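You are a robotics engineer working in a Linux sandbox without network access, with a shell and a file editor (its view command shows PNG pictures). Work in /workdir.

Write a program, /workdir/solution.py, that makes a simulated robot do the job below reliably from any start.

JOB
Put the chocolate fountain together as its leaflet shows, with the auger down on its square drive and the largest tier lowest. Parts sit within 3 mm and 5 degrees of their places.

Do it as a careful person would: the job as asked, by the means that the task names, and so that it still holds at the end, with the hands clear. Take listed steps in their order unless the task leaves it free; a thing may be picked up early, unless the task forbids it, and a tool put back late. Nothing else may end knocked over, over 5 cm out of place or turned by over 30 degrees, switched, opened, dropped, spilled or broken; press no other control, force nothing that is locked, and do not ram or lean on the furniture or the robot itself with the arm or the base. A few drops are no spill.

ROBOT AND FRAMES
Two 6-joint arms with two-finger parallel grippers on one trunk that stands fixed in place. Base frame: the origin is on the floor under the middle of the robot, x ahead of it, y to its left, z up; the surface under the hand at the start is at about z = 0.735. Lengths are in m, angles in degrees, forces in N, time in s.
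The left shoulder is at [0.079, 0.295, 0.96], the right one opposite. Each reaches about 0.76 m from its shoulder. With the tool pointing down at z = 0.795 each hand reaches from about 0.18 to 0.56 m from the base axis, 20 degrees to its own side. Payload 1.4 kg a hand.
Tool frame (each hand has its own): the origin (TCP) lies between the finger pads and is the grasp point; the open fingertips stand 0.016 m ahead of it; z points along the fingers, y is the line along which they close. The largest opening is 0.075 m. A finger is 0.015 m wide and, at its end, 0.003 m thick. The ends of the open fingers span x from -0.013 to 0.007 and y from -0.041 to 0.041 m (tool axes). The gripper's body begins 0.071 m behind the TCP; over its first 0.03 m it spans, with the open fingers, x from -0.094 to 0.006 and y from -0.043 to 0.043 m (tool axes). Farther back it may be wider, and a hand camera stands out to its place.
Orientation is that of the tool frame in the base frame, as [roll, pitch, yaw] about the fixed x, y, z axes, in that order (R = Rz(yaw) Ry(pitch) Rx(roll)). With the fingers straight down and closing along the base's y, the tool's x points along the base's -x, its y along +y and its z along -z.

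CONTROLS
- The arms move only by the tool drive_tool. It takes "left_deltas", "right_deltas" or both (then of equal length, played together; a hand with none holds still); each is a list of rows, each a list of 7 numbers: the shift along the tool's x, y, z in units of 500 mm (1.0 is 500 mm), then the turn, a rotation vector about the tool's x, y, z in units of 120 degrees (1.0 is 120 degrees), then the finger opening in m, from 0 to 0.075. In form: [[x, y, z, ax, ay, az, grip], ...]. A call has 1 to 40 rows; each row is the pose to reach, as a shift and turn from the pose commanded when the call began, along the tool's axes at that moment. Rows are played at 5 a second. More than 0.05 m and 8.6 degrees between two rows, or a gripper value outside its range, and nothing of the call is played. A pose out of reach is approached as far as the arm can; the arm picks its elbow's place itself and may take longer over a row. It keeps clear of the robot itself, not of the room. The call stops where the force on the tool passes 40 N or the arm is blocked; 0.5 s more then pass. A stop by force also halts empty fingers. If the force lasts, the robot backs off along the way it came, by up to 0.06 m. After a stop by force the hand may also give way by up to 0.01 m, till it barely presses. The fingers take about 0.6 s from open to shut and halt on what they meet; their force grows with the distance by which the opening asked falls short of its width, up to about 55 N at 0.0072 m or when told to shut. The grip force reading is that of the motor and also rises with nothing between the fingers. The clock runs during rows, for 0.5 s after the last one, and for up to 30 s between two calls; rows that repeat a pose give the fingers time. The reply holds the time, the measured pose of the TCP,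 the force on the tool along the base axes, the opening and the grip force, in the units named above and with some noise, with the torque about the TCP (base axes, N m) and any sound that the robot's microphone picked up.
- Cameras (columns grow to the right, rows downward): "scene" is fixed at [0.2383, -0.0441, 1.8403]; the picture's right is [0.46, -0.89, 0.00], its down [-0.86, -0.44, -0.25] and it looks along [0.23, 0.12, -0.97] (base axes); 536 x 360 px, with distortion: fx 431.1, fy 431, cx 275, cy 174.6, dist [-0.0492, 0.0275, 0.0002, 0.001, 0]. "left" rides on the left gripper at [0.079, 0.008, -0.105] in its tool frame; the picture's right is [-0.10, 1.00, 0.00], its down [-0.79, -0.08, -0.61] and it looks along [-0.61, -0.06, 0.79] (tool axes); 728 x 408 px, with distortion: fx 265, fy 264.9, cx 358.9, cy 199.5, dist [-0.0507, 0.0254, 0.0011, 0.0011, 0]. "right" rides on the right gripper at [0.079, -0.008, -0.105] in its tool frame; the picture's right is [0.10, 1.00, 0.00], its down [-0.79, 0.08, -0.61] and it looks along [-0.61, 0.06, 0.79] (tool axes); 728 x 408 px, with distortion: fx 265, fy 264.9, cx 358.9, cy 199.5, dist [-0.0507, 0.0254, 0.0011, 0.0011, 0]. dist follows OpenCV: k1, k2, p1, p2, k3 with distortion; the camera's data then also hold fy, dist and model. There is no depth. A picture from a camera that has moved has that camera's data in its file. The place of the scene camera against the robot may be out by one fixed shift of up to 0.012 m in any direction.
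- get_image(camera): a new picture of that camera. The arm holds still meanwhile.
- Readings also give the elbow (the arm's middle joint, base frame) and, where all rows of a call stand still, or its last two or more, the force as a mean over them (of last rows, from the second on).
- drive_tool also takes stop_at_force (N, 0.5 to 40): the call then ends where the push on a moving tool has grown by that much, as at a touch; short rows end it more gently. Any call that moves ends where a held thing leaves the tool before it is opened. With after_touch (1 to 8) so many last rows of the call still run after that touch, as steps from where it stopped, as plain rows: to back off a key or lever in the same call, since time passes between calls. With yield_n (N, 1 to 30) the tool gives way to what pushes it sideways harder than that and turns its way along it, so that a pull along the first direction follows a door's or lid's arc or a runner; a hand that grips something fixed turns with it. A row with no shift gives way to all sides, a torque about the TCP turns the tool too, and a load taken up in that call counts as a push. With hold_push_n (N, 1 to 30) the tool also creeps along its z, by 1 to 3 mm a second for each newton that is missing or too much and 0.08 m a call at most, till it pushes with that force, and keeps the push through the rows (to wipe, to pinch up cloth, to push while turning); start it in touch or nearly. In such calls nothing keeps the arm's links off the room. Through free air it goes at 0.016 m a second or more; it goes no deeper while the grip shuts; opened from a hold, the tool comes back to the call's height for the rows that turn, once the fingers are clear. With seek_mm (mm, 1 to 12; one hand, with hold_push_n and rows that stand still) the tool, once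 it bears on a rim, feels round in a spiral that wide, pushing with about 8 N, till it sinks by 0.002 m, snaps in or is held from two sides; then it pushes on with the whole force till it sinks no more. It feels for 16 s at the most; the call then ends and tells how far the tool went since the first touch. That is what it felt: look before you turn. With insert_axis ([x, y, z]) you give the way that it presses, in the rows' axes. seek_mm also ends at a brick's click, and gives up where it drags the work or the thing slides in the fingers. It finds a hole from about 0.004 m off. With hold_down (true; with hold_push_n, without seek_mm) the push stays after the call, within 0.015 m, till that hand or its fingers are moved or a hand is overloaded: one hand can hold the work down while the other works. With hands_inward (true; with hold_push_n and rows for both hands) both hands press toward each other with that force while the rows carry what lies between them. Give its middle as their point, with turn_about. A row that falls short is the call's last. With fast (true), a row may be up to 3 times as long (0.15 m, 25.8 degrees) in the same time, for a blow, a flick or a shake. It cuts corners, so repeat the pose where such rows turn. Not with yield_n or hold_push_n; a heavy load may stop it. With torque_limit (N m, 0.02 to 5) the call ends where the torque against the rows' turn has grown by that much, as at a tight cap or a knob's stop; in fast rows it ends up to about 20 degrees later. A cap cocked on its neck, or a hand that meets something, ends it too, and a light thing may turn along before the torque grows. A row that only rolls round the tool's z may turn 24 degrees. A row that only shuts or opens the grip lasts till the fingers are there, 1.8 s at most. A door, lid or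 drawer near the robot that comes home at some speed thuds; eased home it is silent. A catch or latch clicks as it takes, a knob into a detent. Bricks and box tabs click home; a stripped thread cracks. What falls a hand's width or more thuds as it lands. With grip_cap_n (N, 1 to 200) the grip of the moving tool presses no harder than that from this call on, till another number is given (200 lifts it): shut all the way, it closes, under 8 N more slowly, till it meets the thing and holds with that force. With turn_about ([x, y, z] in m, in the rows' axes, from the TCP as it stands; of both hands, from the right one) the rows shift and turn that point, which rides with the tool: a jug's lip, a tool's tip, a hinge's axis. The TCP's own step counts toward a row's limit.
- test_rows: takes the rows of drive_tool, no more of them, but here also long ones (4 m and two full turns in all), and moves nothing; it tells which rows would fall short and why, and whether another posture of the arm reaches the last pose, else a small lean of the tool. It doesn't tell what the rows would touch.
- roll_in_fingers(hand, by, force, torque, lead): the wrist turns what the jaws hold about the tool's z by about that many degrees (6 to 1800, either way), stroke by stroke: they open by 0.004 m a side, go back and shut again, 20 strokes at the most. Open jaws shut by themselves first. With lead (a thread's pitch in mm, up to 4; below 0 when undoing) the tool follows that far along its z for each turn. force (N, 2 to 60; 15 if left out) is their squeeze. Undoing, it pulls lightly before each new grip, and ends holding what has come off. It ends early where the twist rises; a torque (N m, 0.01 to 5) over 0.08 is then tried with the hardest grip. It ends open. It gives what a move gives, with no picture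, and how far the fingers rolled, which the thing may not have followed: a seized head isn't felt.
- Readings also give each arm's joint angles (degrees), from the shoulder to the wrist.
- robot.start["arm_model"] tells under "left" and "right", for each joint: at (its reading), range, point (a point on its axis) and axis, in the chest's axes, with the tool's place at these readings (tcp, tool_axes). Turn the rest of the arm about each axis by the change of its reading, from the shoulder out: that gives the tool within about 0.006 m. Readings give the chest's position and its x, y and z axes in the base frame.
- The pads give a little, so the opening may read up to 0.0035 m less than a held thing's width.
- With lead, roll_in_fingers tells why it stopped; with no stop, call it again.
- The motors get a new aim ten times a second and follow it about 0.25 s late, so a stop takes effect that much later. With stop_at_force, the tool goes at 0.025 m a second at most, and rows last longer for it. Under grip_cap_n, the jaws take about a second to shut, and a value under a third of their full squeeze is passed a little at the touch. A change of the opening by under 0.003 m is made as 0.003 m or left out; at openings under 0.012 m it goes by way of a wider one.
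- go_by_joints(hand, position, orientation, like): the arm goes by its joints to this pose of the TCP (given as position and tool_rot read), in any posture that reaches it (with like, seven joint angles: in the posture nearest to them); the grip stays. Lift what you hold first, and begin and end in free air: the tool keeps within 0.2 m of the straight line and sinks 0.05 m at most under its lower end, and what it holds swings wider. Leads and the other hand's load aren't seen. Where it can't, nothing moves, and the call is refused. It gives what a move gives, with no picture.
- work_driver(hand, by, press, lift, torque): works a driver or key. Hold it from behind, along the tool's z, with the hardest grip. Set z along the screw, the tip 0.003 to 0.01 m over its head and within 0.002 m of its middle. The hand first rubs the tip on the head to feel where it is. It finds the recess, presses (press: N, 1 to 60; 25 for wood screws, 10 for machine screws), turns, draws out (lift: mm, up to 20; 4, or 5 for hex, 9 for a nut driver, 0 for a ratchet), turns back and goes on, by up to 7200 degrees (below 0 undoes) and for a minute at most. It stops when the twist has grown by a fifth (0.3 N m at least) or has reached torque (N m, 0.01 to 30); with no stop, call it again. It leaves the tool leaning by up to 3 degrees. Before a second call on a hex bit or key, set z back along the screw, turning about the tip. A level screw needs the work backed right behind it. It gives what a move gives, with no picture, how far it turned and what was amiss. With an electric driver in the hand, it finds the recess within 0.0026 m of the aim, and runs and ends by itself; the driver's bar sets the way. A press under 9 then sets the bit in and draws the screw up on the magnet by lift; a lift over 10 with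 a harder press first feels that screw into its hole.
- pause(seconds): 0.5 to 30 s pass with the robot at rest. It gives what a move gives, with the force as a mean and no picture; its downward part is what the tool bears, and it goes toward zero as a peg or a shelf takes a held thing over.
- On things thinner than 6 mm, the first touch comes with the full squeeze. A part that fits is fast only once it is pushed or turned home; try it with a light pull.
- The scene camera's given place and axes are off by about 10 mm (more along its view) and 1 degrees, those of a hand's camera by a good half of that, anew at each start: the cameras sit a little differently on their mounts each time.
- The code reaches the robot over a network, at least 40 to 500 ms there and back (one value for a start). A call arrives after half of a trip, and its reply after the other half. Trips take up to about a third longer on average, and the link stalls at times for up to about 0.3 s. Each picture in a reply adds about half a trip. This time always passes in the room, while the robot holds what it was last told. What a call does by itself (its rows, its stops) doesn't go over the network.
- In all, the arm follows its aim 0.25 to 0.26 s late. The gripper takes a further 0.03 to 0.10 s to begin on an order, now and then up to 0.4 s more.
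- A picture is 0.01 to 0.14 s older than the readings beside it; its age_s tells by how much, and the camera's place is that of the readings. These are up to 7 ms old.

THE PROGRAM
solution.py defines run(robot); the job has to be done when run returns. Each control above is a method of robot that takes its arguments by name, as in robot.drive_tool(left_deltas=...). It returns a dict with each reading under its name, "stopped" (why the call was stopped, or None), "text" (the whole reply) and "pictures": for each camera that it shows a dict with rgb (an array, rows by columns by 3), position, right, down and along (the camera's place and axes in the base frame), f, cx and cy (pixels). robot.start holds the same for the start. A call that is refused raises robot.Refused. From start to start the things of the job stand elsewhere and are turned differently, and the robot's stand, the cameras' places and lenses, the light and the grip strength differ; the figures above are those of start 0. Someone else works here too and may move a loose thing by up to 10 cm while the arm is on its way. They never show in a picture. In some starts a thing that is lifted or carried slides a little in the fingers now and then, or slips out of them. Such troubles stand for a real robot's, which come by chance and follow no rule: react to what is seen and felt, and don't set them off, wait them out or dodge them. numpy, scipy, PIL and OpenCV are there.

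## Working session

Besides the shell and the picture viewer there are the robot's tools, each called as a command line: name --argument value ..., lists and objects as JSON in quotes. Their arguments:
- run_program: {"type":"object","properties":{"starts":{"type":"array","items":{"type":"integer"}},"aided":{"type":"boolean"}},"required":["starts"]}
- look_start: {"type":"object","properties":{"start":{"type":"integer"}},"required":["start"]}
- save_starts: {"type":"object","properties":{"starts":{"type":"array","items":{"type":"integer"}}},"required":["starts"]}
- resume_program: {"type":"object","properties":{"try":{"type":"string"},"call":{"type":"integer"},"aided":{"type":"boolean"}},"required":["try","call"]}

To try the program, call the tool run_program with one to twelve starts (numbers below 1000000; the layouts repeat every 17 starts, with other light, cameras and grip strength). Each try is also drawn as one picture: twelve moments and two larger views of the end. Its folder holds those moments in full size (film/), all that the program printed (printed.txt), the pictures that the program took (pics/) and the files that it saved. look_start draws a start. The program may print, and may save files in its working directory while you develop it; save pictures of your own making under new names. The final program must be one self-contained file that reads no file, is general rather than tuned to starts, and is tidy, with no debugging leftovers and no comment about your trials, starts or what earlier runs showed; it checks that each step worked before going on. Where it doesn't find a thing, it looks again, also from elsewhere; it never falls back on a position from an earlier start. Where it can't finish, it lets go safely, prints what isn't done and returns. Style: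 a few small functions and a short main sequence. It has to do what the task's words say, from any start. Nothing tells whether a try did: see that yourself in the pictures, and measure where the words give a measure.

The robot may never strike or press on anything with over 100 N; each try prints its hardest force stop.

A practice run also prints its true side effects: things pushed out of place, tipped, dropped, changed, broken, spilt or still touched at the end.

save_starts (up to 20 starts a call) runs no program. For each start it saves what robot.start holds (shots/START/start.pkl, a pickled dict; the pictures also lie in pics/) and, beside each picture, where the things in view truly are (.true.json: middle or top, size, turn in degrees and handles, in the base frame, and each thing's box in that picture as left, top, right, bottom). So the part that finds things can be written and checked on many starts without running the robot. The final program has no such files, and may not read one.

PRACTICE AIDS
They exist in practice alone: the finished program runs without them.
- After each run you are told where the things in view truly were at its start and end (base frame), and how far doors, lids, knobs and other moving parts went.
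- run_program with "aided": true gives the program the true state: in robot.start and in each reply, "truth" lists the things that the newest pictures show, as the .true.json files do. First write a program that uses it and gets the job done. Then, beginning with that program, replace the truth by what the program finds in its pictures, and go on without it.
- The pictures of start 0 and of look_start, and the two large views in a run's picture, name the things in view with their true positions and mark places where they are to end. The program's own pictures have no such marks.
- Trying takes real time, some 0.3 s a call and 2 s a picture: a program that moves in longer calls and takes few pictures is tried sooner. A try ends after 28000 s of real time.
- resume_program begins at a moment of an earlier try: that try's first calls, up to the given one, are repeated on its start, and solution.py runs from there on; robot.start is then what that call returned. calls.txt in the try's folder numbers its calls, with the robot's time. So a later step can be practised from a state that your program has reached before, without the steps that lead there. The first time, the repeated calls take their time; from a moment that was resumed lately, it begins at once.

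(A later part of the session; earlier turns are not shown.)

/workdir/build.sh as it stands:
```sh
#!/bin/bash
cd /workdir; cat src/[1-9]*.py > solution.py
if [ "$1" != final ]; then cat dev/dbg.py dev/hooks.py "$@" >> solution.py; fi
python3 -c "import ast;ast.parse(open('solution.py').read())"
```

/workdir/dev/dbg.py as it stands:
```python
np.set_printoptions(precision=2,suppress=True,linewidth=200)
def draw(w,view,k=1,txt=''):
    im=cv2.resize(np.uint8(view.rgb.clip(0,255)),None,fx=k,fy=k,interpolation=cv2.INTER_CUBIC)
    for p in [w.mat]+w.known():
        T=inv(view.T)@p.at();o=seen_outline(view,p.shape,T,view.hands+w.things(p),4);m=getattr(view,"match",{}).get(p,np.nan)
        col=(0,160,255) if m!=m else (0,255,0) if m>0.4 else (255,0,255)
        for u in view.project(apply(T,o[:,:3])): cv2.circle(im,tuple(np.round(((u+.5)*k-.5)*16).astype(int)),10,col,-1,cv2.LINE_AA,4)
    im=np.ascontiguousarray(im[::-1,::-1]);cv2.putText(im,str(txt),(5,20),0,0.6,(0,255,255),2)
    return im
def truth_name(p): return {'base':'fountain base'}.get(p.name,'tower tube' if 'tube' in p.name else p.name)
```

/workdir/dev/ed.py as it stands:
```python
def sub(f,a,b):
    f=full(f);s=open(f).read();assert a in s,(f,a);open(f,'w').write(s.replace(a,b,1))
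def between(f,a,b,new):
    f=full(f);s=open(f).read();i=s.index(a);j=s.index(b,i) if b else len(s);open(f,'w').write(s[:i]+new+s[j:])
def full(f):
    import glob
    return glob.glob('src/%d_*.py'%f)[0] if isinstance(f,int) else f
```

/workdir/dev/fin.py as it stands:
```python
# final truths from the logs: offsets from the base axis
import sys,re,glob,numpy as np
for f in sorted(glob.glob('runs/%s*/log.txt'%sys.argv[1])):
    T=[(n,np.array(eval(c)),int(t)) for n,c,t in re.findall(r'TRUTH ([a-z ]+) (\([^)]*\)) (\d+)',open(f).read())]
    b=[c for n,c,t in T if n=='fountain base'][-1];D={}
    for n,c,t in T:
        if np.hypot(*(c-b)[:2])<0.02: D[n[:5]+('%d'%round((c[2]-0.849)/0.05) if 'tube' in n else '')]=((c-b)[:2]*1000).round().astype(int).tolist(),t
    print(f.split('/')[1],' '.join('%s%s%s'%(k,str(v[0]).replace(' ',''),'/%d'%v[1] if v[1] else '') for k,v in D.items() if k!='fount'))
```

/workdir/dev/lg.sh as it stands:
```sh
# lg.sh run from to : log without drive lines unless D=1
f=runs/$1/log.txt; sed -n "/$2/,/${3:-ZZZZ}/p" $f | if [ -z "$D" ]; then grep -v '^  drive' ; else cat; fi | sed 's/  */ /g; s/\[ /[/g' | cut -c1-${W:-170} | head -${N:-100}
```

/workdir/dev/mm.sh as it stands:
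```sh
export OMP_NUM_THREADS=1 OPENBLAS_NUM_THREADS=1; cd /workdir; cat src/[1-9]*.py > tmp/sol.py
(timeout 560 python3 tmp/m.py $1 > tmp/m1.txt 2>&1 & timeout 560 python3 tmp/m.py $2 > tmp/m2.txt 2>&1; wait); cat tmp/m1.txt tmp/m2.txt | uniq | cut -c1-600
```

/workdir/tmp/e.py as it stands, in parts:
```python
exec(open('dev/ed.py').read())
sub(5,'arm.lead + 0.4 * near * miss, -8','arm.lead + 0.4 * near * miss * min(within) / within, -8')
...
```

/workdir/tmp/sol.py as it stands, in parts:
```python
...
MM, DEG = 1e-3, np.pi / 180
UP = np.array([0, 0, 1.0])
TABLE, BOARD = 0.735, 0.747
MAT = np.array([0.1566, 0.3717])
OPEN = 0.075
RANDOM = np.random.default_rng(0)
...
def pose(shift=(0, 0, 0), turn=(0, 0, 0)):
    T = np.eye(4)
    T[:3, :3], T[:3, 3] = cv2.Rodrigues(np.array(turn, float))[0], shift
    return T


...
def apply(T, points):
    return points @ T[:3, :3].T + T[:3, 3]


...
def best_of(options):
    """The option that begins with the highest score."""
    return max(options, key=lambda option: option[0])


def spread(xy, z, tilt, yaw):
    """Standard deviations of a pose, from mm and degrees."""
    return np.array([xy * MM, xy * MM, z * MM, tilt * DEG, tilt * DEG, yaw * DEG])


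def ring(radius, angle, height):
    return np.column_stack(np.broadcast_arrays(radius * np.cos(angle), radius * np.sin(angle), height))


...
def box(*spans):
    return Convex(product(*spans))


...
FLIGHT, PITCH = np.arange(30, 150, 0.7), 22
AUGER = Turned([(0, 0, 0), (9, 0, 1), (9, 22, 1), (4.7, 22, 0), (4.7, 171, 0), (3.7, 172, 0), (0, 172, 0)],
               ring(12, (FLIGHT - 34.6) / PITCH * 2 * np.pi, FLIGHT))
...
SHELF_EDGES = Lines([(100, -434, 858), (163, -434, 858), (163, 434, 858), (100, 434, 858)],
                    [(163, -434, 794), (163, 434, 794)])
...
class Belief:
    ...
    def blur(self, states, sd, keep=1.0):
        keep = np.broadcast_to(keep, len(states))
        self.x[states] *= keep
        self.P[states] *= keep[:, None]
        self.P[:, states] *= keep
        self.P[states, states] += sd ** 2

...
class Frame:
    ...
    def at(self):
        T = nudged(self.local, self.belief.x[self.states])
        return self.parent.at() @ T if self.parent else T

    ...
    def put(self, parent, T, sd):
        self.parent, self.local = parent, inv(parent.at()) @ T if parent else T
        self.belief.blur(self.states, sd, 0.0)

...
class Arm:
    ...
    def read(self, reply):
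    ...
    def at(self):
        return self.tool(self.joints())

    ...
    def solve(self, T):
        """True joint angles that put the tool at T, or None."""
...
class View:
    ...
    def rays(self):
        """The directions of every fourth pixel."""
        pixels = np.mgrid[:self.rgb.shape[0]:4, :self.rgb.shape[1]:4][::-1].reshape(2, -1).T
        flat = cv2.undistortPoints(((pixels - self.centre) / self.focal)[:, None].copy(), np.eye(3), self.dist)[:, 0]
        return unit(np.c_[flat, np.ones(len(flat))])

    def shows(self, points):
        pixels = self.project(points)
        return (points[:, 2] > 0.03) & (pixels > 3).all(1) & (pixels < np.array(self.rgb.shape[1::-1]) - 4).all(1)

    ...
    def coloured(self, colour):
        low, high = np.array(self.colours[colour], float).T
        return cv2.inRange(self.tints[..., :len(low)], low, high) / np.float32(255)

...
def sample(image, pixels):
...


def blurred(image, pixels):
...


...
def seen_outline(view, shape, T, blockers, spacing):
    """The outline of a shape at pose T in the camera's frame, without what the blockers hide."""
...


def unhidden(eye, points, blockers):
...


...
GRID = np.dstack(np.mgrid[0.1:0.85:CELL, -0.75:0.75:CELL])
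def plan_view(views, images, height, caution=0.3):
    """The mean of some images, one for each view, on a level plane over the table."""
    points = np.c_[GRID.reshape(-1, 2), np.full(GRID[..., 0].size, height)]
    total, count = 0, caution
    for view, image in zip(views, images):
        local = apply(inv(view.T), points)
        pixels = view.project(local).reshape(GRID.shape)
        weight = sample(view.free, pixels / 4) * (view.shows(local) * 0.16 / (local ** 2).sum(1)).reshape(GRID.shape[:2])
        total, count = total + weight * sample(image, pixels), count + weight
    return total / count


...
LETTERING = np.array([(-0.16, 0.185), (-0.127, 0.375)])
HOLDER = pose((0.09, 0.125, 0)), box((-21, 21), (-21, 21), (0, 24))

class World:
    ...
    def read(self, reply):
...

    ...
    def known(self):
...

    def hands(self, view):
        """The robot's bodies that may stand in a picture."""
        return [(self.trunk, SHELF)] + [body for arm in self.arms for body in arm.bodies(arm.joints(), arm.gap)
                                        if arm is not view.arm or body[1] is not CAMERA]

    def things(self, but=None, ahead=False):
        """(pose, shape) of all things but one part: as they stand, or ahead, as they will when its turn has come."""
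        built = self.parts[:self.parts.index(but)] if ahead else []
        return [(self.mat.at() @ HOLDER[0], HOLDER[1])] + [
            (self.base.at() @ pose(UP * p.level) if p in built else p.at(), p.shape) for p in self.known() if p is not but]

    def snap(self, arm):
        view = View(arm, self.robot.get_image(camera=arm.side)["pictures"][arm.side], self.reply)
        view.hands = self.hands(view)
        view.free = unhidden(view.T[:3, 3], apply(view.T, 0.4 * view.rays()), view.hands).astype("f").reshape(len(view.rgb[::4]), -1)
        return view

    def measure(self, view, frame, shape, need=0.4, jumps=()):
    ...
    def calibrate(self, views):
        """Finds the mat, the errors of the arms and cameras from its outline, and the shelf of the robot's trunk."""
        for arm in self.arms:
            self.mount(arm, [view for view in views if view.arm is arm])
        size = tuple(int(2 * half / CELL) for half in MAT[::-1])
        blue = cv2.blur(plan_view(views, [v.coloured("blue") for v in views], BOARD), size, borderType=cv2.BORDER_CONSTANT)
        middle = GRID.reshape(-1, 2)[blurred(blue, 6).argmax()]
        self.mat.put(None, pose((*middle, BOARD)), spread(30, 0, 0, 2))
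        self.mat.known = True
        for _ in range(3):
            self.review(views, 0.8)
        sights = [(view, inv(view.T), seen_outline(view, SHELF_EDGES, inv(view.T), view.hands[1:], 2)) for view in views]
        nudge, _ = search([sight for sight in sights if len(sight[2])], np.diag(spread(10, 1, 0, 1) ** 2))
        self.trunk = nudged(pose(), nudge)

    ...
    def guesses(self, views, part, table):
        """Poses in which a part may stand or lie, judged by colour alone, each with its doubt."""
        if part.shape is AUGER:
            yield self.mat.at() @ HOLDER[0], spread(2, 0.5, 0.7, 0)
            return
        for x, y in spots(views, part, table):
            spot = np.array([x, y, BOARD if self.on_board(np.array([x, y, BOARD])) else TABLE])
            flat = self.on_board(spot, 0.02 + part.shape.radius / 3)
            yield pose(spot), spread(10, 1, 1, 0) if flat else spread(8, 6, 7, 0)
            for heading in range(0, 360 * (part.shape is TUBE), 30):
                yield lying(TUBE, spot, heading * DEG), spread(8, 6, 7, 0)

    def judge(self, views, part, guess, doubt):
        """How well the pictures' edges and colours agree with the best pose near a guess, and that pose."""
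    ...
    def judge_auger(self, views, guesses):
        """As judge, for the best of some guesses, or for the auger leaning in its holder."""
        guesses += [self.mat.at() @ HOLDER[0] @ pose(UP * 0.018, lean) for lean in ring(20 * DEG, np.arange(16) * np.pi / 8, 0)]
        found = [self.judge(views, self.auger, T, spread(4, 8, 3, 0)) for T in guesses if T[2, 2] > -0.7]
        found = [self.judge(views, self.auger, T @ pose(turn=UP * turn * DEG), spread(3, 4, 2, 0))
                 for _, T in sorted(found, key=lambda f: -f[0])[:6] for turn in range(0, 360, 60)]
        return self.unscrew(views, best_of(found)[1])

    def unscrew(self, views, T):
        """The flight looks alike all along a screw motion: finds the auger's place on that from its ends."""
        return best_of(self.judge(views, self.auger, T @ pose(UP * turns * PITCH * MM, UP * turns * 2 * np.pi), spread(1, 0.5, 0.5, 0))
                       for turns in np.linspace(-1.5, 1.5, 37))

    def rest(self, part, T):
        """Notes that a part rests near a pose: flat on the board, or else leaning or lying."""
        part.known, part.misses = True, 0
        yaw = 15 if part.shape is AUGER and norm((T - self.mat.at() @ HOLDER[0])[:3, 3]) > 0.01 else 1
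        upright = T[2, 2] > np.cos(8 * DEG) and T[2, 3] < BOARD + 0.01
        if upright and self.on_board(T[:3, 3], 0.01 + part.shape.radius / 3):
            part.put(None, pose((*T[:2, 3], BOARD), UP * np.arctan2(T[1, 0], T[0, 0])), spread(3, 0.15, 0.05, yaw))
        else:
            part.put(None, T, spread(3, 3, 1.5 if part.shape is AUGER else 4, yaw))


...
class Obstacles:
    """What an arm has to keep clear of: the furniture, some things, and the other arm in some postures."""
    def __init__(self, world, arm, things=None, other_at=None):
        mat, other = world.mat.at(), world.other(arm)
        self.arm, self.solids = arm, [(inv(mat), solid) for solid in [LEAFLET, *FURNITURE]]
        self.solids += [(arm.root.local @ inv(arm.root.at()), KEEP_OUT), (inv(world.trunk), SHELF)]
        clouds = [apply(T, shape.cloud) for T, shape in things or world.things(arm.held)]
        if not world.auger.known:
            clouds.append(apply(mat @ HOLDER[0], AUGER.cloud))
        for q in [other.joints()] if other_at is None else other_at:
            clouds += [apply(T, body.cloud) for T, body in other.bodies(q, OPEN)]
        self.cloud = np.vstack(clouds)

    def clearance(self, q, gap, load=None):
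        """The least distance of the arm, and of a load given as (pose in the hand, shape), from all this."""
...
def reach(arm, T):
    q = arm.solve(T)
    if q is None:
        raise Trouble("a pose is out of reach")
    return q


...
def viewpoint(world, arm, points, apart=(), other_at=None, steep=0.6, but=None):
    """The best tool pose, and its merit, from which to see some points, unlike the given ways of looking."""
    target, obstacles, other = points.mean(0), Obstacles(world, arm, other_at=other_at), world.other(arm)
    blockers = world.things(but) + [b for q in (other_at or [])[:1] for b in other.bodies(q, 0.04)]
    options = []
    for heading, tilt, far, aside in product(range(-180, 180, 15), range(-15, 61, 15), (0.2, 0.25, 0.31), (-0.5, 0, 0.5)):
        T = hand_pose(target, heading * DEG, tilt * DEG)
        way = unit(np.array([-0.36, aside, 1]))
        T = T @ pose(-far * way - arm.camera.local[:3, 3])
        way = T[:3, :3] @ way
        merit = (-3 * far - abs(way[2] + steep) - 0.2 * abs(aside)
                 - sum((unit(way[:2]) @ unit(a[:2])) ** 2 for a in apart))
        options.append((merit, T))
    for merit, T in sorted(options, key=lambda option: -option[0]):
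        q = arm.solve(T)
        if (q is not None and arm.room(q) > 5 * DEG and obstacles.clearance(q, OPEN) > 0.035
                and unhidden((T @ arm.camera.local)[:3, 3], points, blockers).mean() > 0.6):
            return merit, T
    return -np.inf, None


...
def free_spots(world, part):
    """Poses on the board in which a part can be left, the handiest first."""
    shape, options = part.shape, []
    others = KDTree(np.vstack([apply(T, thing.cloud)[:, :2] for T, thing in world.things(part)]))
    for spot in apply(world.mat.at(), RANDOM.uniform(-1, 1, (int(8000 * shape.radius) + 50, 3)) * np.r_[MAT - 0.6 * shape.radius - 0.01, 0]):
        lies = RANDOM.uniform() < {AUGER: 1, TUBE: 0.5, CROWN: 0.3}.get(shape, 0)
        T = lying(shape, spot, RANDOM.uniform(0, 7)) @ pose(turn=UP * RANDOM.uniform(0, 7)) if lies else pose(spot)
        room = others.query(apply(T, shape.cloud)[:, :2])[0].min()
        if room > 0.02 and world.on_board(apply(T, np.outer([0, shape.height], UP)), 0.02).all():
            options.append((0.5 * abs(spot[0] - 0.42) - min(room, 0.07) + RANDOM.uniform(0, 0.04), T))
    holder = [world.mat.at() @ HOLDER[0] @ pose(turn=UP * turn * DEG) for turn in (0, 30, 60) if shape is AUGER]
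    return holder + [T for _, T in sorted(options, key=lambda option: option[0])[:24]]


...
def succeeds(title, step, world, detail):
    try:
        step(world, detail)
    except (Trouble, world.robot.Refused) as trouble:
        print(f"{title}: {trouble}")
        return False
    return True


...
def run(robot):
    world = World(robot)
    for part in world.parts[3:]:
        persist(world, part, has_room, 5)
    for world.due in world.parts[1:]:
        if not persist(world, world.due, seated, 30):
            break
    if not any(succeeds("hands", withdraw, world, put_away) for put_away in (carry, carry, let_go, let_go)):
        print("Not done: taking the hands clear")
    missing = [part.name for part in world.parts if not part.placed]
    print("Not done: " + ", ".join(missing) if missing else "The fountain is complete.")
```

```bash
cd /workdir && python3 - <<'EOF'
exec(open('dev/ed.py').read())
sub(3,'''        weight = sample(view.free, pixels / 4) * (view.shows(local) * 0.16 / (local ** 2).sum(1)).reshape(GRID.shape[:2])
''','''        nearness = view.shows(local) * 0.16 / (local ** 2).sum(1)
        weight = sample(view.free, pixels / 4) * nearness.reshape(GRID.shape[:2])
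''')
sub(4,'''        return [(self.mat.at() @ HOLDER[0], HOLDER[1])] + [
            (self.base.at() @ pose(UP * p.level) if p in built else p.at(), p.shape) for p in self.known() if p is not but]
''','''        parts = [(self.base.at() @ pose(UP * p.level) if p in built else p.at(), p.shape)
                 for p in self.known() if p is not but]
        return [(self.holder(), HOLDER), *parts]
''')
sub(4,'''HOLDER = pose((0.09, 0.125, 0)), box((-21, 21), (-21, 21), (0, 24))''','''HOLDER = box((-21, 21), (-21, 21), (0, 24))''')
sub(4,'''    def hands(self, view):''','''    def holder(self):
        """The pose of the block on the board in which the auger is kept."""
        return self.mat.at() @ pose((0.09, 0.125, 0))

    def hands(self, view):''')
sub(4,'''        view.free = unhidden(view.T[:3, 3], apply(view.T, 0.4 * view.rays()), view.hands).astype("f").reshape(len(view.rgb[::4]), -1)
''','''        free = unhidden(view.T[:3, 3], apply(view.T, 0.4 * view.rays()), view.hands)
        view.free = np.float32(free).reshape(len(view.rgb[::4]), -1)
''')
sub(4,'''        blue = cv2.blur(plan_view(views, [v.coloured("blue") for v in views], BOARD), size, borderType=cv2.BORDER_CONSTANT)
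        middle = GRID.reshape(-1, 2)[blurred(blue, 6).argmax()]
        self.mat.put(None, pose((*middle, BOARD)), spread(30, 0, 0, 2))
''','''        blue = plan_view(views, [view.coloured("blue") for view in views], BOARD)
        cover = blurred(cv2.blur(blue, size, borderType=cv2.BORDER_CONSTANT), 6)
        self.mat.put(None, pose((*GRID.reshape(-1, 2)[cover.argmax()], BOARD)), spread(30, 0, 0, 2))
''')
sub(4,'''        sights = [(view, inv(view.T), seen_outline(view, SHELF_EDGES, inv(view.T), view.hands[1:], 2)) for view in views]
''','''        sights = [(v, inv(v.T), seen_outline(v, SHELF_EDGES, inv(v.T), v.hands[1:], 2)) for v in views]
''')
sub(4,'''        guesses += [self.mat.at() @ HOLDER[0] @ pose(UP * 0.018, lean) for lean in ring(20 * DEG, np.arange(16) * np.pi / 8, 0)]
''','''        guesses += [self.holder() @ pose(UP * 0.018, lean) for lean in ring(20 * DEG, np.arange(16) * np.pi / 8, 0)]
''')
sub(4,'''        return best_of(self.judge(views, self.auger, T @ pose(UP * turns * PITCH * MM, UP * turns * 2 * np.pi), spread(1, 0.5, 0.5, 0))
                       for turns in np.linspace(-1.5, 1.5, 37))
''','''        screwed = [T @ pose(UP * turns * PITCH * MM, UP * turns * 2 * np.pi) for turns in np.linspace(-1.5, 1.5, 37)]
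        return best_of(self.judge(views, self.auger, guess, spread(1, 0.5, 0.5, 0)) for guess in screwed)
''')
sub(4,'yield self.mat.at() @ HOLDER[0], ','yield self.holder(), ')
sub(4,'(T - self.mat.at() @ HOLDER[0])','(T - self.holder())')
sub(5,'apply(mat @ HOLDER[0], AUGER.cloud)','apply(world.holder(), AUGER.cloud)')
sub(5,'''    options = []
    for heading, tilt, far, aside in product(range(-180, 180, 15), range(-15, 61, 15), (0.2, 0.25, 0.31), (-0.5, 0, 0.5)):
''','''    headings, tilts, options = range(-180, 180, 15), range(-15, 61, 15), []
    for heading, tilt, far, aside in product(headings, tilts, (0.2, 0.25, 0.31), (-0.5, 0, 0.5)):
''')
sub(6,'''    for spot in apply(world.mat.at(), RANDOM.uniform(-1, 1, (int(8000 * shape.radius) + 50, 3)) * np.r_[MAT - 0.6 * shape.radius - 0.01, 0]):
''','''    extent, count = np.r_[MAT - 0.6 * shape.radius - 0.01, 0], int(8000 * shape.radius) + 50
    for spot in apply(world.mat.at(), RANDOM.uniform(-1, 1, (count, 3)) * extent):
''')
sub(6,'world.mat.at() @ HOLDER[0] @ pose(turn','world.holder() @ pose(turn')
sub(6,'''            q = arm.solve(T)
            if q is not None and T[2, 3] > 0.97 and (not world.mat.known or Obstacles(world, arm).clearance(q, OPEN) > 0.035):
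''','''            q = arm.solve(T) if T[2, 3] > 0.97 else None
            if q is not None and (not world.mat.known or Obstacles(world, arm).clearance(q, OPEN) > 0.035):
''')
sub(6,'except (Trouble, world.robot.Refused) as trouble','except (Trouble, world.robot.Refused, ValueError, cv2.error) as trouble')
sub(6,'seated, 30)','seated, 45)')
EOF
grep -n "HOLDER\[" src/*.py dev/*.py tmp/m.py | cut -c1-120; awk 'length>120{print FILENAME":"FNR": "$0}' src/*.py
for f in runs/01[349]*/log.txt runs/02*/log.txt; do grep -B6 "slipped out" $f | grep "TRUTH\|slipped" | tr '\n' ' ' | sed "s/  */ /g; s/TRUTH//g; s/PRINT/=>/g; s/: it slipped out of the fingers/;/g" | sed "s|^|${f:5:13} |"; grep -q "slipped out" $f && tail -1 ${f/log/printed} | cut -c1-20; done
```

```text
013_start39/l   basin (0.451, 0.154, 0.763) 0 0 => basin;  tower tube (0.255, -0.095, 0.777) 0 0 => middle tube; The fountain is comp
013_start50/l   large tier (0.513, -0.381, 0.763) 0 0 => large tier; Not done: upper tube
014_start50/l   tower tube (0.159, 1.103, 0.021) 90 0  tower tube (0.492, -0.133, 0.849) 0 0 => upper tube; Not done: upper tube
014_start51/l   large tier (0.563, -0.266, 0.763) 0 0 => large tier; The fountain is comp
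014_start60/l   basin (0.424, 0.251, 0.763) 0 0 => basin; The fountain is comp
014_start62/l   small tier (0.278, -0.043, 0.763) 0 0 => small tier; The fountain is comp
014_start66/l   crown (0.486, -0.177, 0.759) 0 0 => crown; The fountain is comp
014_start67/l   crown (0.517, -0.265, 0.759) 0 0 => crown; The fountain is comp
020_start111/   tower tube (0.236, 0.006, 0.768) 90 0 => lower tube; The fountain is comp
020_start112/   basin (0.428, 0.311, 0.763) 0 0 => basin;  basin (0.424, 0.314, 0.763) 0 0 => basin;  basin (0.419, 0.313, 0.763) 0 0 => basin;  basin (0.414, 0.313, 0.763) 0 0 => basin;  auger (0.512, 0.1, 0.833) 0 -86.0 => auger; Not done: lower tube
020_start116/ => upper tube; The fountain is comp
020_start118/   large tier (0.506, -0.376, 0.763) 0 0 => large tier; The fountain is comp
020_start121/   tower tube (0.224, 0.175, 0.777) 0 0 => middle tube;  medium tier (0.248, -0.083, 0.763) 0 0 => medium tier; The fountain is comp
```

```bash
cd /workdir && bash dev/mm.sh "9" "10" && ./build.sh && rm -rf tmp/src021 && cp -r src tmp/src021
```

```text
9 [] basin l35 c2.9; auger r30 c1.4; lower r60 c2.8; large r60 c3.1; middl r45 c2.5; mediu r35 c1.8; upper r45 c1.7; small r35 c1.7; crown r35 c1.8;The fountain is complete.
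 | 35s calls 248 rows 2201
10 [] basin l35 c2.8; auger l35 c1.5; lower l70 c2.9; large r60 c2.4; middl r48 c1.4; mediu r40 c1.6; upper l48 c1.3; small r45 c1.4; crown r40 c1.9;The fountain is complete.
 | 36s calls 249 rows 2125
```

run_program --starts '[122,123,124,125,126,127,128,129,130,131,132,133]' --aided true

```text
start 122: the program ran to its end; ended at 952 s after 423 calls; force stops 0; side effects: none; picture: runs/021_start122/film.png
truly, at the start (base frame, m): fountain base middle [0.385, 0.025, 0.787], turned -90.0 degrees; tower tube middle [0.428, 0.211, 0.777], turned -169.0 degrees; basin middle [0.435, 0.369, 0.763], turned 135.0 degrees; tower tube middle [0.261, 0.471, 0.755], turned -12.0 degrees; auger middle [0.415, 0.15, 0.833], turned -90.0 degrees; medium tier middle [0.275, -0.145, 0.763], turned -90.0 degrees; large tier middle [0.435, -0.274, 0.763], turned 89.0 degrees; tower tube middle [0.347, 0.144, 0.777], turned 56.0 degrees; crown middle [0.255, 0.032, 0.759], turned -128.0 degrees; small tier middle [0.253, -0.295, 0.763], turned -54.0 degrees; fountain board middle [0.325, 0.025, 0.753], turned -90.0 degrees; fountain leaflet middle [0.641, -0.033, 0.868], turned -83.0 degrees
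truly, at the end (base frame, m): fountain base middle [0.385, 0.025, 0.787], turned -90.0 degrees; tower tube middle [0.385, 0.025, 0.949], turned -179.0 degrees; basin middle [0.385, 0.025, 0.813], turned 55.0 degrees; auger middle [0.385, 0.025, 0.895], turned -90.0 degrees; medium tier middle [0.385, 0.026, 0.903], turned -136.0 degrees; large tier middle [0.385, 0.025, 0.853], turned 109.0 degrees; crown middle [0.385, 0.026, 0.981], turned -72.0 degrees; small tier middle [0.385, 0.025, 0.953], turned 1.0 degrees
The fountain is complete.

start 123: the program ran to its end; ended at 792 s after 418 calls; force stops 0; side effects: none; picture: runs/021_start123/film.png
truly, at the start (base frame, m): fountain base middle [0.358, 0.018, 0.787], turned 176.0 degrees; tower tube middle [0.234, 0.336, 0.777], turned -16.0 degrees; basin middle [0.372, 0.354, 0.763], turned -79.0 degrees; tower tube middle [0.413, 0.193, 0.777], turned -22.0 degrees; auger middle [0.409, 0.131, 0.833], turned -90.0 degrees; medium tier middle [0.267, -0.163, 0.763], turned -90.0 degrees; large tier middle [0.396, -0.269, 0.763], turned -90.0 degrees; tower tube middle [0.192, 0.199, 0.777], turned -157.0 degrees; crown middle [0.393, -0.145, 0.759], turned 95.0 degrees; small tier middle [0.254, -0.354, 0.763], turned -157.0 degrees; fountain board middle [0.318, 0.006, 0.753], turned -90.0 degrees; fountain leaflet middle [0.642, -0.083, 0.868], turned -103.0 degrees
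truly, at the end (base frame, m): fountain base middle [0.358, 0.018, 0.787], turned 176.0 degrees; tower tube middle [0.358, 0.018, 0.899], turned -58.0 degrees; basin middle [0.358, 0.019, 0.813], turned 164.0 degrees; tower tube middle [0.358, 0.019, 0.949], turned -27.0 degrees; medium tier middle [0.359, 0.019, 0.903], turned -141.0 degrees; large tier middle [0.358, 0.018, 0.853], turned -93.0 degrees; tower tube middle [0.358, 0.018, 0.849], turned 117.0 degrees; crown middle [0.359, 0.019, 0.981], turned 120.0 degrees; small tier middle [0.358, 0.019, 0.953], turned -13.0 degrees
The fountain is complete.

start 124: the program ran to its end; ended at 908 s after 453 calls; force stops 0; side effects: none; picture: runs/021_start124/film.png
truly, at the start (base frame, m): fountain base middle [0.435, -0.125, 0.787], turned -90.0 degrees; tower tube middle [0.308, 0.016, 0.777], turned 119.0 degrees; basin middle [0.446, 0.183, 0.763], turned -7.0 degrees; tower tube middle [0.261, -0.093, 0.777], turned -40.0 degrees; auger middle [0.465, 0.0, 0.833], turned -90.0 degrees; medium tier middle [0.325, -0.295, 0.763], turned -90.0 degrees; large tier middle [0.528, -0.467, 0.76], turned 77.0 degrees; tower tube middle [0.238, 0.046, 0.777], turned 92.0 degrees; crown middle [0.28, -0.179, 0.759], turned 55.0 degrees; small tier middle [0.31, -0.425, 0.763], turned -90.0 degrees; fountain board middle [0.375, -0.125, 0.753], turned -90.0 degrees
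truly, at the end (base frame, m): fountain base middle [0.435, -0.125, 0.787], turned -90.0 degrees; basin middle [0.435, -0.124, 0.813], turned -46.0 degrees; medium tier middle [0.434, -0.125, 0.903], turned -141.0 degrees; large tier middle [0.434, -0.125, 0.853], turned 65.0 degrees; tower tube middle [0.435, -0.124, 0.949], turned 22.0 degrees; crown middle [0.435, -0.124, 0.981], turned -20.0 degrees; small tier middle [0.435, -0.125, 0.953], turned 24.0 degrees
large tier: it slipped out of the fingers
large tier: it slipped out of the fingers
The fountain is complete.

start 125: the program ran to its end; ended at 780 s after 414 calls; force stops 0; side effects: none; picture: runs/021_start125/film.png
truly, at the start (base frame, m): fountain base middle [0.406, 0.012, 0.787], turned -170.0 degrees; tower tube middle [0.381, 0.342, 0.777], turned -11.0 degrees; basin middle [0.535, 0.25, 0.763], turned -90.0 degrees; tower tube middle [0.39, 0.212, 0.777], turned -90.0 degrees; auger middle [0.565, 0.1, 0.833], turned -90.0 degrees; medium tier middle [0.411, -0.183, 0.763], turned 162.0 degrees; large tier middle [0.558, -0.363, 0.763], turned -147.0 degrees; tower tube middle [0.36, 0.135, 0.777], turned -73.0 degrees; crown middle [0.539, -0.137, 0.759], turned 170.0 degrees; small tier middle [0.41, -0.325, 0.763], turned -90.0 degrees; fountain board middle [0.475, -0.025, 0.753], turned -90.0 degrees
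truly, at the end (base frame, m): fountain base middle [0.406, 0.012, 0.787], turned -170.0 degrees; basin middle [0.406, 0.013, 0.813], turned -138.0 degrees; tower tube middle [0.406, 0.013, 0.949], turned -108.0 degrees; medium tier middle [0.406, 0.012, 0.903], turned -171.0 degrees; large tier middle [0.405, 0.013, 0.853], turned -135.0 degrees; tower tube middle [0.406, 0.013, 0.899], turned -43.0 degrees; crown middle [0.406, 0.014, 0.981], turned 162.0 degrees; small tier middle [0.406, 0.013, 0.953], turned -41.0 degrees
crown: it is no longer where it was
The fountain is complete.

start 126: the program ran to its end; ended at 956 s after 436 calls; force stops 0; side effects: none; picture: runs/021_start126/film.png
truly, at the start (base frame, m): fountain base middle [0.385, 0.025, 0.787], turned -90.0 degrees; tower tube middle [0.263, 0.027, 0.777], turned -159.0 degrees; basin middle [0.385, 0.3, 0.763], turned -90.0 degrees; tower tube middle [0.226, 0.097, 0.777], turned 78.0 degrees; auger middle [0.415, 0.15, 0.833], turned -90.0 degrees; medium tier middle [0.275, -0.145, 0.763], turned -90.0 degrees; large tier middle [0.403, -0.267, 0.763], turned -90.0 degrees; tower tube middle [0.234, 0.381, 0.777], turned 31.0 degrees; crown middle [0.391, -0.12, 0.759], turned 23.0 degrees; small tier middle [0.26, -0.323, 0.763], turned 130.0 degrees; fountain board middle [0.325, 0.025, 0.753], turned -90.0 degrees; fountain leaflet middle [0.645, 0.09, 0.868], turned -89.0 degrees
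truly, at the end (base frame, m): fountain base middle [0.385, 0.025, 0.787], turned -90.0 degrees; tower tube middle [0.385, 0.026, 0.949], turned 166.0 degrees; basin middle [0.385, 0.024, 0.813], turned -101.0 degrees; medium tier middle [0.384, 0.026, 0.903], turned -135.0 degrees; large tier middle [0.385, 0.026, 0.853], turned -91.0 degrees; tower tube middle [0.385, 0.026, 0.899], turned -108.0 degrees; crown middle [0.386, 0.026, 0.981], turned 35.0 degrees; small tier middle [0.386, 0.027, 0.953], turned -101.0 degrees
The fountain is complete.

start 127: the program ran to its end; ended at 1018 s after 438 calls; force stops 0; side effects: none; picture: runs/021_start127/film.png
truly, at the start (base frame, m): fountain base middle [0.535, 0.025, 0.787], turned -90.0 degrees; tower tube middle [0.367, 0.263, 0.777], turned -46.0 degrees; basin middle [0.533, 0.352, 0.763], turned -88.0 degrees; tower tube middle [0.457, 0.184, 0.777], turned -72.0 degrees; auger middle [0.565, 0.15, 0.833], turned -90.0 degrees; medium tier middle [0.393, -0.093, 0.763], turned -88.0 degrees; large tier middle [0.618, -0.305, 0.763], turned -169.0 degrees; tower tube middle [0.373, 0.348, 0.777], turned 178.0 degrees; crown middle [0.518, -0.108, 0.759], turned -166.0 degrees; small tier middle [0.434, -0.303, 0.763], turned -14.0 degrees; fountain board middle [0.475, 0.025, 0.753], turned -90.0 degrees
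truly, at the end (base frame, m): fountain base middle [0.535, 0.025, 0.787], turned -90.0 degrees; tower tube middle [0.535, 0.025, 0.899], turned -18.0 degrees; basin middle [0.535, 0.025, 0.813], turned -167.0 degrees; auger middle [0.535, 0.025, 0.895], turned -89.0 degrees; medium tier middle [0.534, 0.026, 0.903], turned -56.0 degrees; large tier middle [0.536, 0.025, 0.853], turned -83.0 degrees; tower tube middle [0.535, 0.025, 0.949], turned 69.0 degrees; crown middle [0.535, 0.025, 0.981], turned -154.0 degrees; small tier middle [0.535, 0.025, 0.953], turned 27.0 degrees
large tier: it slipped out of the fingers
The fountain is complete.

start 128: the program ran to its end; ended at 1109 s after 570 calls; force stops 0; side effects: none; picture: runs/021_start128/film.png
truly, at the start (base frame, m): fountain base middle [0.381, -0.086, 0.787], turned -90.0 degrees; tower tube middle [0.232, 0.277, 0.777], turned -124.0 degrees; basin middle [0.425, 0.276, 0.763], turned -116.0 degrees; tower tube middle [0.197, 0.092, 0.777], turned -146.0 degrees; auger middle [0.412, 0.039, 0.833], turned -90.0 degrees; medium tier middle [0.27, -0.255, 0.763], turned -90.0 degrees; large tier middle [0.4, -0.361, 0.763], turned -90.0 degrees; tower tube middle [0.234, 0.02, 0.777], turned 146.0 degrees; crown middle [0.44, -0.208, 0.759], turned -84.0 degrees; small tier middle [0.272, -0.4, 0.763], turned -99.0 degrees; fountain board middle [0.321, -0.085, 0.753], turned -90.0 degrees; fountain leaflet middle [0.636, -0.107, 0.868], turned -84.0 degrees
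truly, at the end (base frame, m): fountain base middle [0.381, -0.086, 0.787], turned -90.0 degrees; tower tube middle [0.381, -0.086, 0.949], turned 175.0 degrees; basin middle [0.381, -0.085, 0.813], turned -173.0 degrees; medium tier middle [0.381, -0.085, 0.903], turned -125.0 degrees; large tier middle [0.381, -0.085, 0.853], turned -122.0 degrees; crown middle [0.381, -0.086, 0.981], turned -119.0 degrees; small tier middle [0.381, -0.085, 0.953], turned 37.0 degrees
auger: it doesn't go down
middle tube: it slipped out of the fingers
The fountain is complete.

start 129: the program ran to its end; ended at 781 s after 387 calls; force stops 0; side effects: none; picture: runs/021_start129/film.png
truly, at the start (base frame, m): fountain base middle [0.483, -0.025, 0.787], turned -89.0 degrees; tower tube middle [0.272, 0.401, 0.756], turned -172.0 degrees; basin middle [0.435, 0.295, 0.763], turned 74.0 degrees; tower tube middle [0.338, 0.081, 0.777], turned -89.0 degrees; auger middle [0.512, 0.1, 0.833], turned -89.0 degrees; medium tier middle [0.375, -0.196, 0.763], turned -89.0 degrees; large tier middle [0.502, -0.362, 0.763], turned 128.0 degrees; tower tube middle [0.438, 0.101, 0.777], turned -149.0 degrees; crown middle [0.296, -0.002, 0.759], turned -74.0 degrees; small tier middle [0.536, -0.17, 0.763], turned 141.0 degrees; fountain board middle [0.423, -0.026, 0.753], turned -89.0 degrees
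truly, at the end (base frame, m): fountain base middle [0.483, -0.025, 0.787], turned -89.0 degrees; basin middle [0.483, -0.025, 0.813], turned 14.0 degrees; auger middle [0.484, -0.025, 0.895], turned -88.0 degrees; medium tier middle [0.483, -0.025, 0.903], turned -102.0 degrees; large tier middle [0.483, -0.026, 0.853], turned 133.0 degrees; tower tube middle [0.483, -0.024, 0.949], turned -149.0 degrees; crown middle [0.483, -0.024, 0.981], turned -142.0 degrees; small tier middle [0.483, -0.024, 0.953], turned 153.0 degrees
The fountain is complete.

start 130: the program ran to its end; ended at 872 s after 456 calls; force stops 0; side effects: none; picture: runs/021_start130/film.png
truly, at the start (base frame, m): fountain base middle [0.435, 0.025, 0.787], turned -90.0 degrees; tower tube middle [0.365, 0.244, 0.777], turned -118.0 degrees; basin middle [0.415, 0.415, 0.761], turned -5.0 degrees; tower tube middle [0.281, 0.098, 0.777], turned 112.0 degrees; auger middle [0.465, 0.15, 0.833], turned -90.0 degrees; medium tier middle [0.476, -0.279, 0.763], turned 103.0 degrees; large tier middle [0.328, -0.333, 0.763], turned 169.0 degrees; tower tube middle [0.289, 0.279, 0.777], turned 84.0 degrees; crown middle [0.411, -0.119, 0.759], turned 14.0 degrees; small tier middle [0.265, -0.033, 0.763], turned -164.0 degrees; fountain board middle [0.375, 0.025, 0.753], turned -90.0 degrees; fountain leaflet middle [0.673, 0.019, 0.868], turned -92.0 degrees
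truly, at the end (base frame, m): fountain base middle [0.435, 0.025, 0.787], turned -90.0 degrees; tower tube middle [0.435, 0.026, 0.899], turned -130.0 degrees; basin middle [0.435, 0.026, 0.813], turned -84.0 degrees; medium tier middle [0.435, 0.026, 0.903], turned 153.0 degrees; large tier middle [0.436, 0.025, 0.853], turned 167.0 degrees; tower tube middle [0.435, 0.026, 0.949], turned 116.0 degrees; crown middle [0.436, 0.026, 0.981], turned 26.0 degrees; small tier middle [0.435, 0.025, 0.953], turned -111.0 degrees
medium tier: it slipped out of the fingers
medium tier: it is no longer where it was
The fountain is complete.

start 131: the program ran to its end; ended at 951 s after 429 calls; force stops 0; side effects: none; picture: runs/021_start131/film.png
truly, at the start (base frame, m): fountain base middle [0.432, 0.044, 0.787], turned -89.0 degrees; tower tube middle [0.269, 0.38, 0.777], turned -56.0 degrees; basin middle [0.434, 0.382, 0.763], turned -108.0 degrees; tower tube middle [0.259, 0.128, 0.777], turned -154.0 degrees; auger middle [0.46, 0.169, 0.833], turned -89.0 degrees; medium tier middle [0.31, -0.136, 0.763], turned -145.0 degrees; large tier middle [0.462, -0.313, 0.763], turned 111.0 degrees; tower tube middle [0.422, -0.087, 0.777], turned -133.0 degrees; crown middle [0.3, 0.005, 0.759], turned -53.0 degrees; small tier middle [0.289, -0.289, 0.763], turned 17.0 degrees; fountain board middle [0.372, 0.043, 0.753], turned -89.0 degrees; fountain leaflet middle [0.684, 0.049, 0.868], turned -87.0 degrees
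truly, at the end (base frame, m): fountain base middle [0.432, 0.044, 0.787], turned -89.0 degrees; tower tube middle [0.431, 0.044, 0.899], turned 172.0 degrees; basin middle [0.431, 0.044, 0.813], turned 172.0 degrees; auger middle [0.432, 0.044, 0.895], turned -89.0 degrees; medium tier middle [0.431, 0.044, 0.903], turned -104.0 degrees; large tier middle [0.431, 0.045, 0.853], turned 139.0 degrees; tower tube middle [0.431, 0.044, 0.949], turned -144.0 degrees; crown middle [0.432, 0.045, 0.981], turned -74.0 degrees; small tier middle [0.431, 0.044, 0.953], turned -3.0 degrees
The fountain is complete.

start 132: the program ran to its end; ended at 878 s after 388 calls; force stops 0; side effects: none; picture: runs/021_start132/film.png
truly, at the start (base frame, m): fountain base middle [0.431, -0.008, 0.787], turned -90.0 degrees; tower tube middle [0.241, 0.019, 0.777], turned -55.0 degrees; basin middle [0.441, 0.349, 0.763], turned 9.0 degrees; tower tube middle [0.411, 0.139, 0.777], turned 75.0 degrees; auger middle [0.462, 0.116, 0.833], turned -90.0 degrees; medium tier middle [0.283, -0.217, 0.763], turned 64.0 degrees; large tier middle [0.461, -0.363, 0.763], turned -81.0 degrees; tower tube middle [0.271, 0.109, 0.777], turned 151.0 degrees; crown middle [0.293, -0.065, 0.759], turned 161.0 degrees; small tier middle [0.253, -0.397, 0.761], turned -8.0 degrees; fountain board middle [0.371, -0.008, 0.753], turned -90.0 degrees; fountain leaflet middle [0.663, 0.001, 0.868], turned -87.0 degrees
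truly, at the end (base frame, m): fountain base middle [0.431, -0.008, 0.787], turned -90.0 degrees; basin middle [0.431, -0.008, 0.813], turned -61.0 degrees; tower tube middle [0.431, -0.009, 0.949], turned 57.0 degrees; auger middle [0.431, -0.008, 0.895], turned -90.0 degrees; medium tier middle [0.431, -0.009, 0.903], turned 25.0 degrees; large tier middle [0.43, -0.008, 0.853], turned -62.0 degrees; tower tube middle [0.431, -0.009, 0.899], turned -146.0 degrees; crown middle [0.431, -0.009, 0.981], turned 106.0 degrees; small tier middle [0.431, -0.01, 0.953], turned 147.0 degrees
The fountain is complete.

start 133: the program ran to its end; ended at 1139 s after 566 calls; force stops 0; side effects: none; picture: runs/021_start133/film.png
truly, at the start (base frame, m): fountain base middle [0.384, 0.014, 0.787], turned -90.0 degrees; tower tube middle [0.251, 0.391, 0.777], turned 165.0 degrees; basin middle [0.443, 0.342, 0.763], turned -177.0 degrees; tower tube middle [0.263, 0.012, 0.777], turned -116.0 degrees; auger middle [0.414, 0.139, 0.833], turned -90.0 degrees; medium tier middle [0.234, -0.161, 0.763], turned -27.0 degrees; large tier middle [0.476, -0.281, 0.763], turned -94.0 degrees; tower tube middle [0.202, 0.132, 0.777], turned 65.0 degrees; crown middle [0.418, -0.126, 0.759], turned -90.0 degrees; small tier middle [0.26, -0.356, 0.763], turned 124.0 degrees; fountain board middle [0.324, 0.015, 0.753], turned -90.0 degrees; fountain leaflet middle [0.644, 0.065, 0.868], turned -90.0 degrees
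truly, at the end (base frame, m): fountain base middle [0.384, 0.014, 0.787], turned -90.0 degrees; tower tube middle [0.383, 0.013, 0.949], turned 18.0 degrees; basin middle [0.384, 0.014, 0.813], turned 113.0 degrees; medium tier middle [0.384, 0.014, 0.903], turned -88.0 degrees; large tier middle [0.385, 0.014, 0.853], turned -74.0 degrees; tower tube middle [0.384, 0.014, 0.899], turned 15.0 degrees; crown middle [0.384, 0.014, 0.981], turned -68.0 degrees; small tier middle [0.384, 0.013, 0.953], turned 130.0 degrees
auger: it doesn't go down
small tier: it slipped out of the fingers
small tier: it slipped out of the fingers
The fountain is complete.
```

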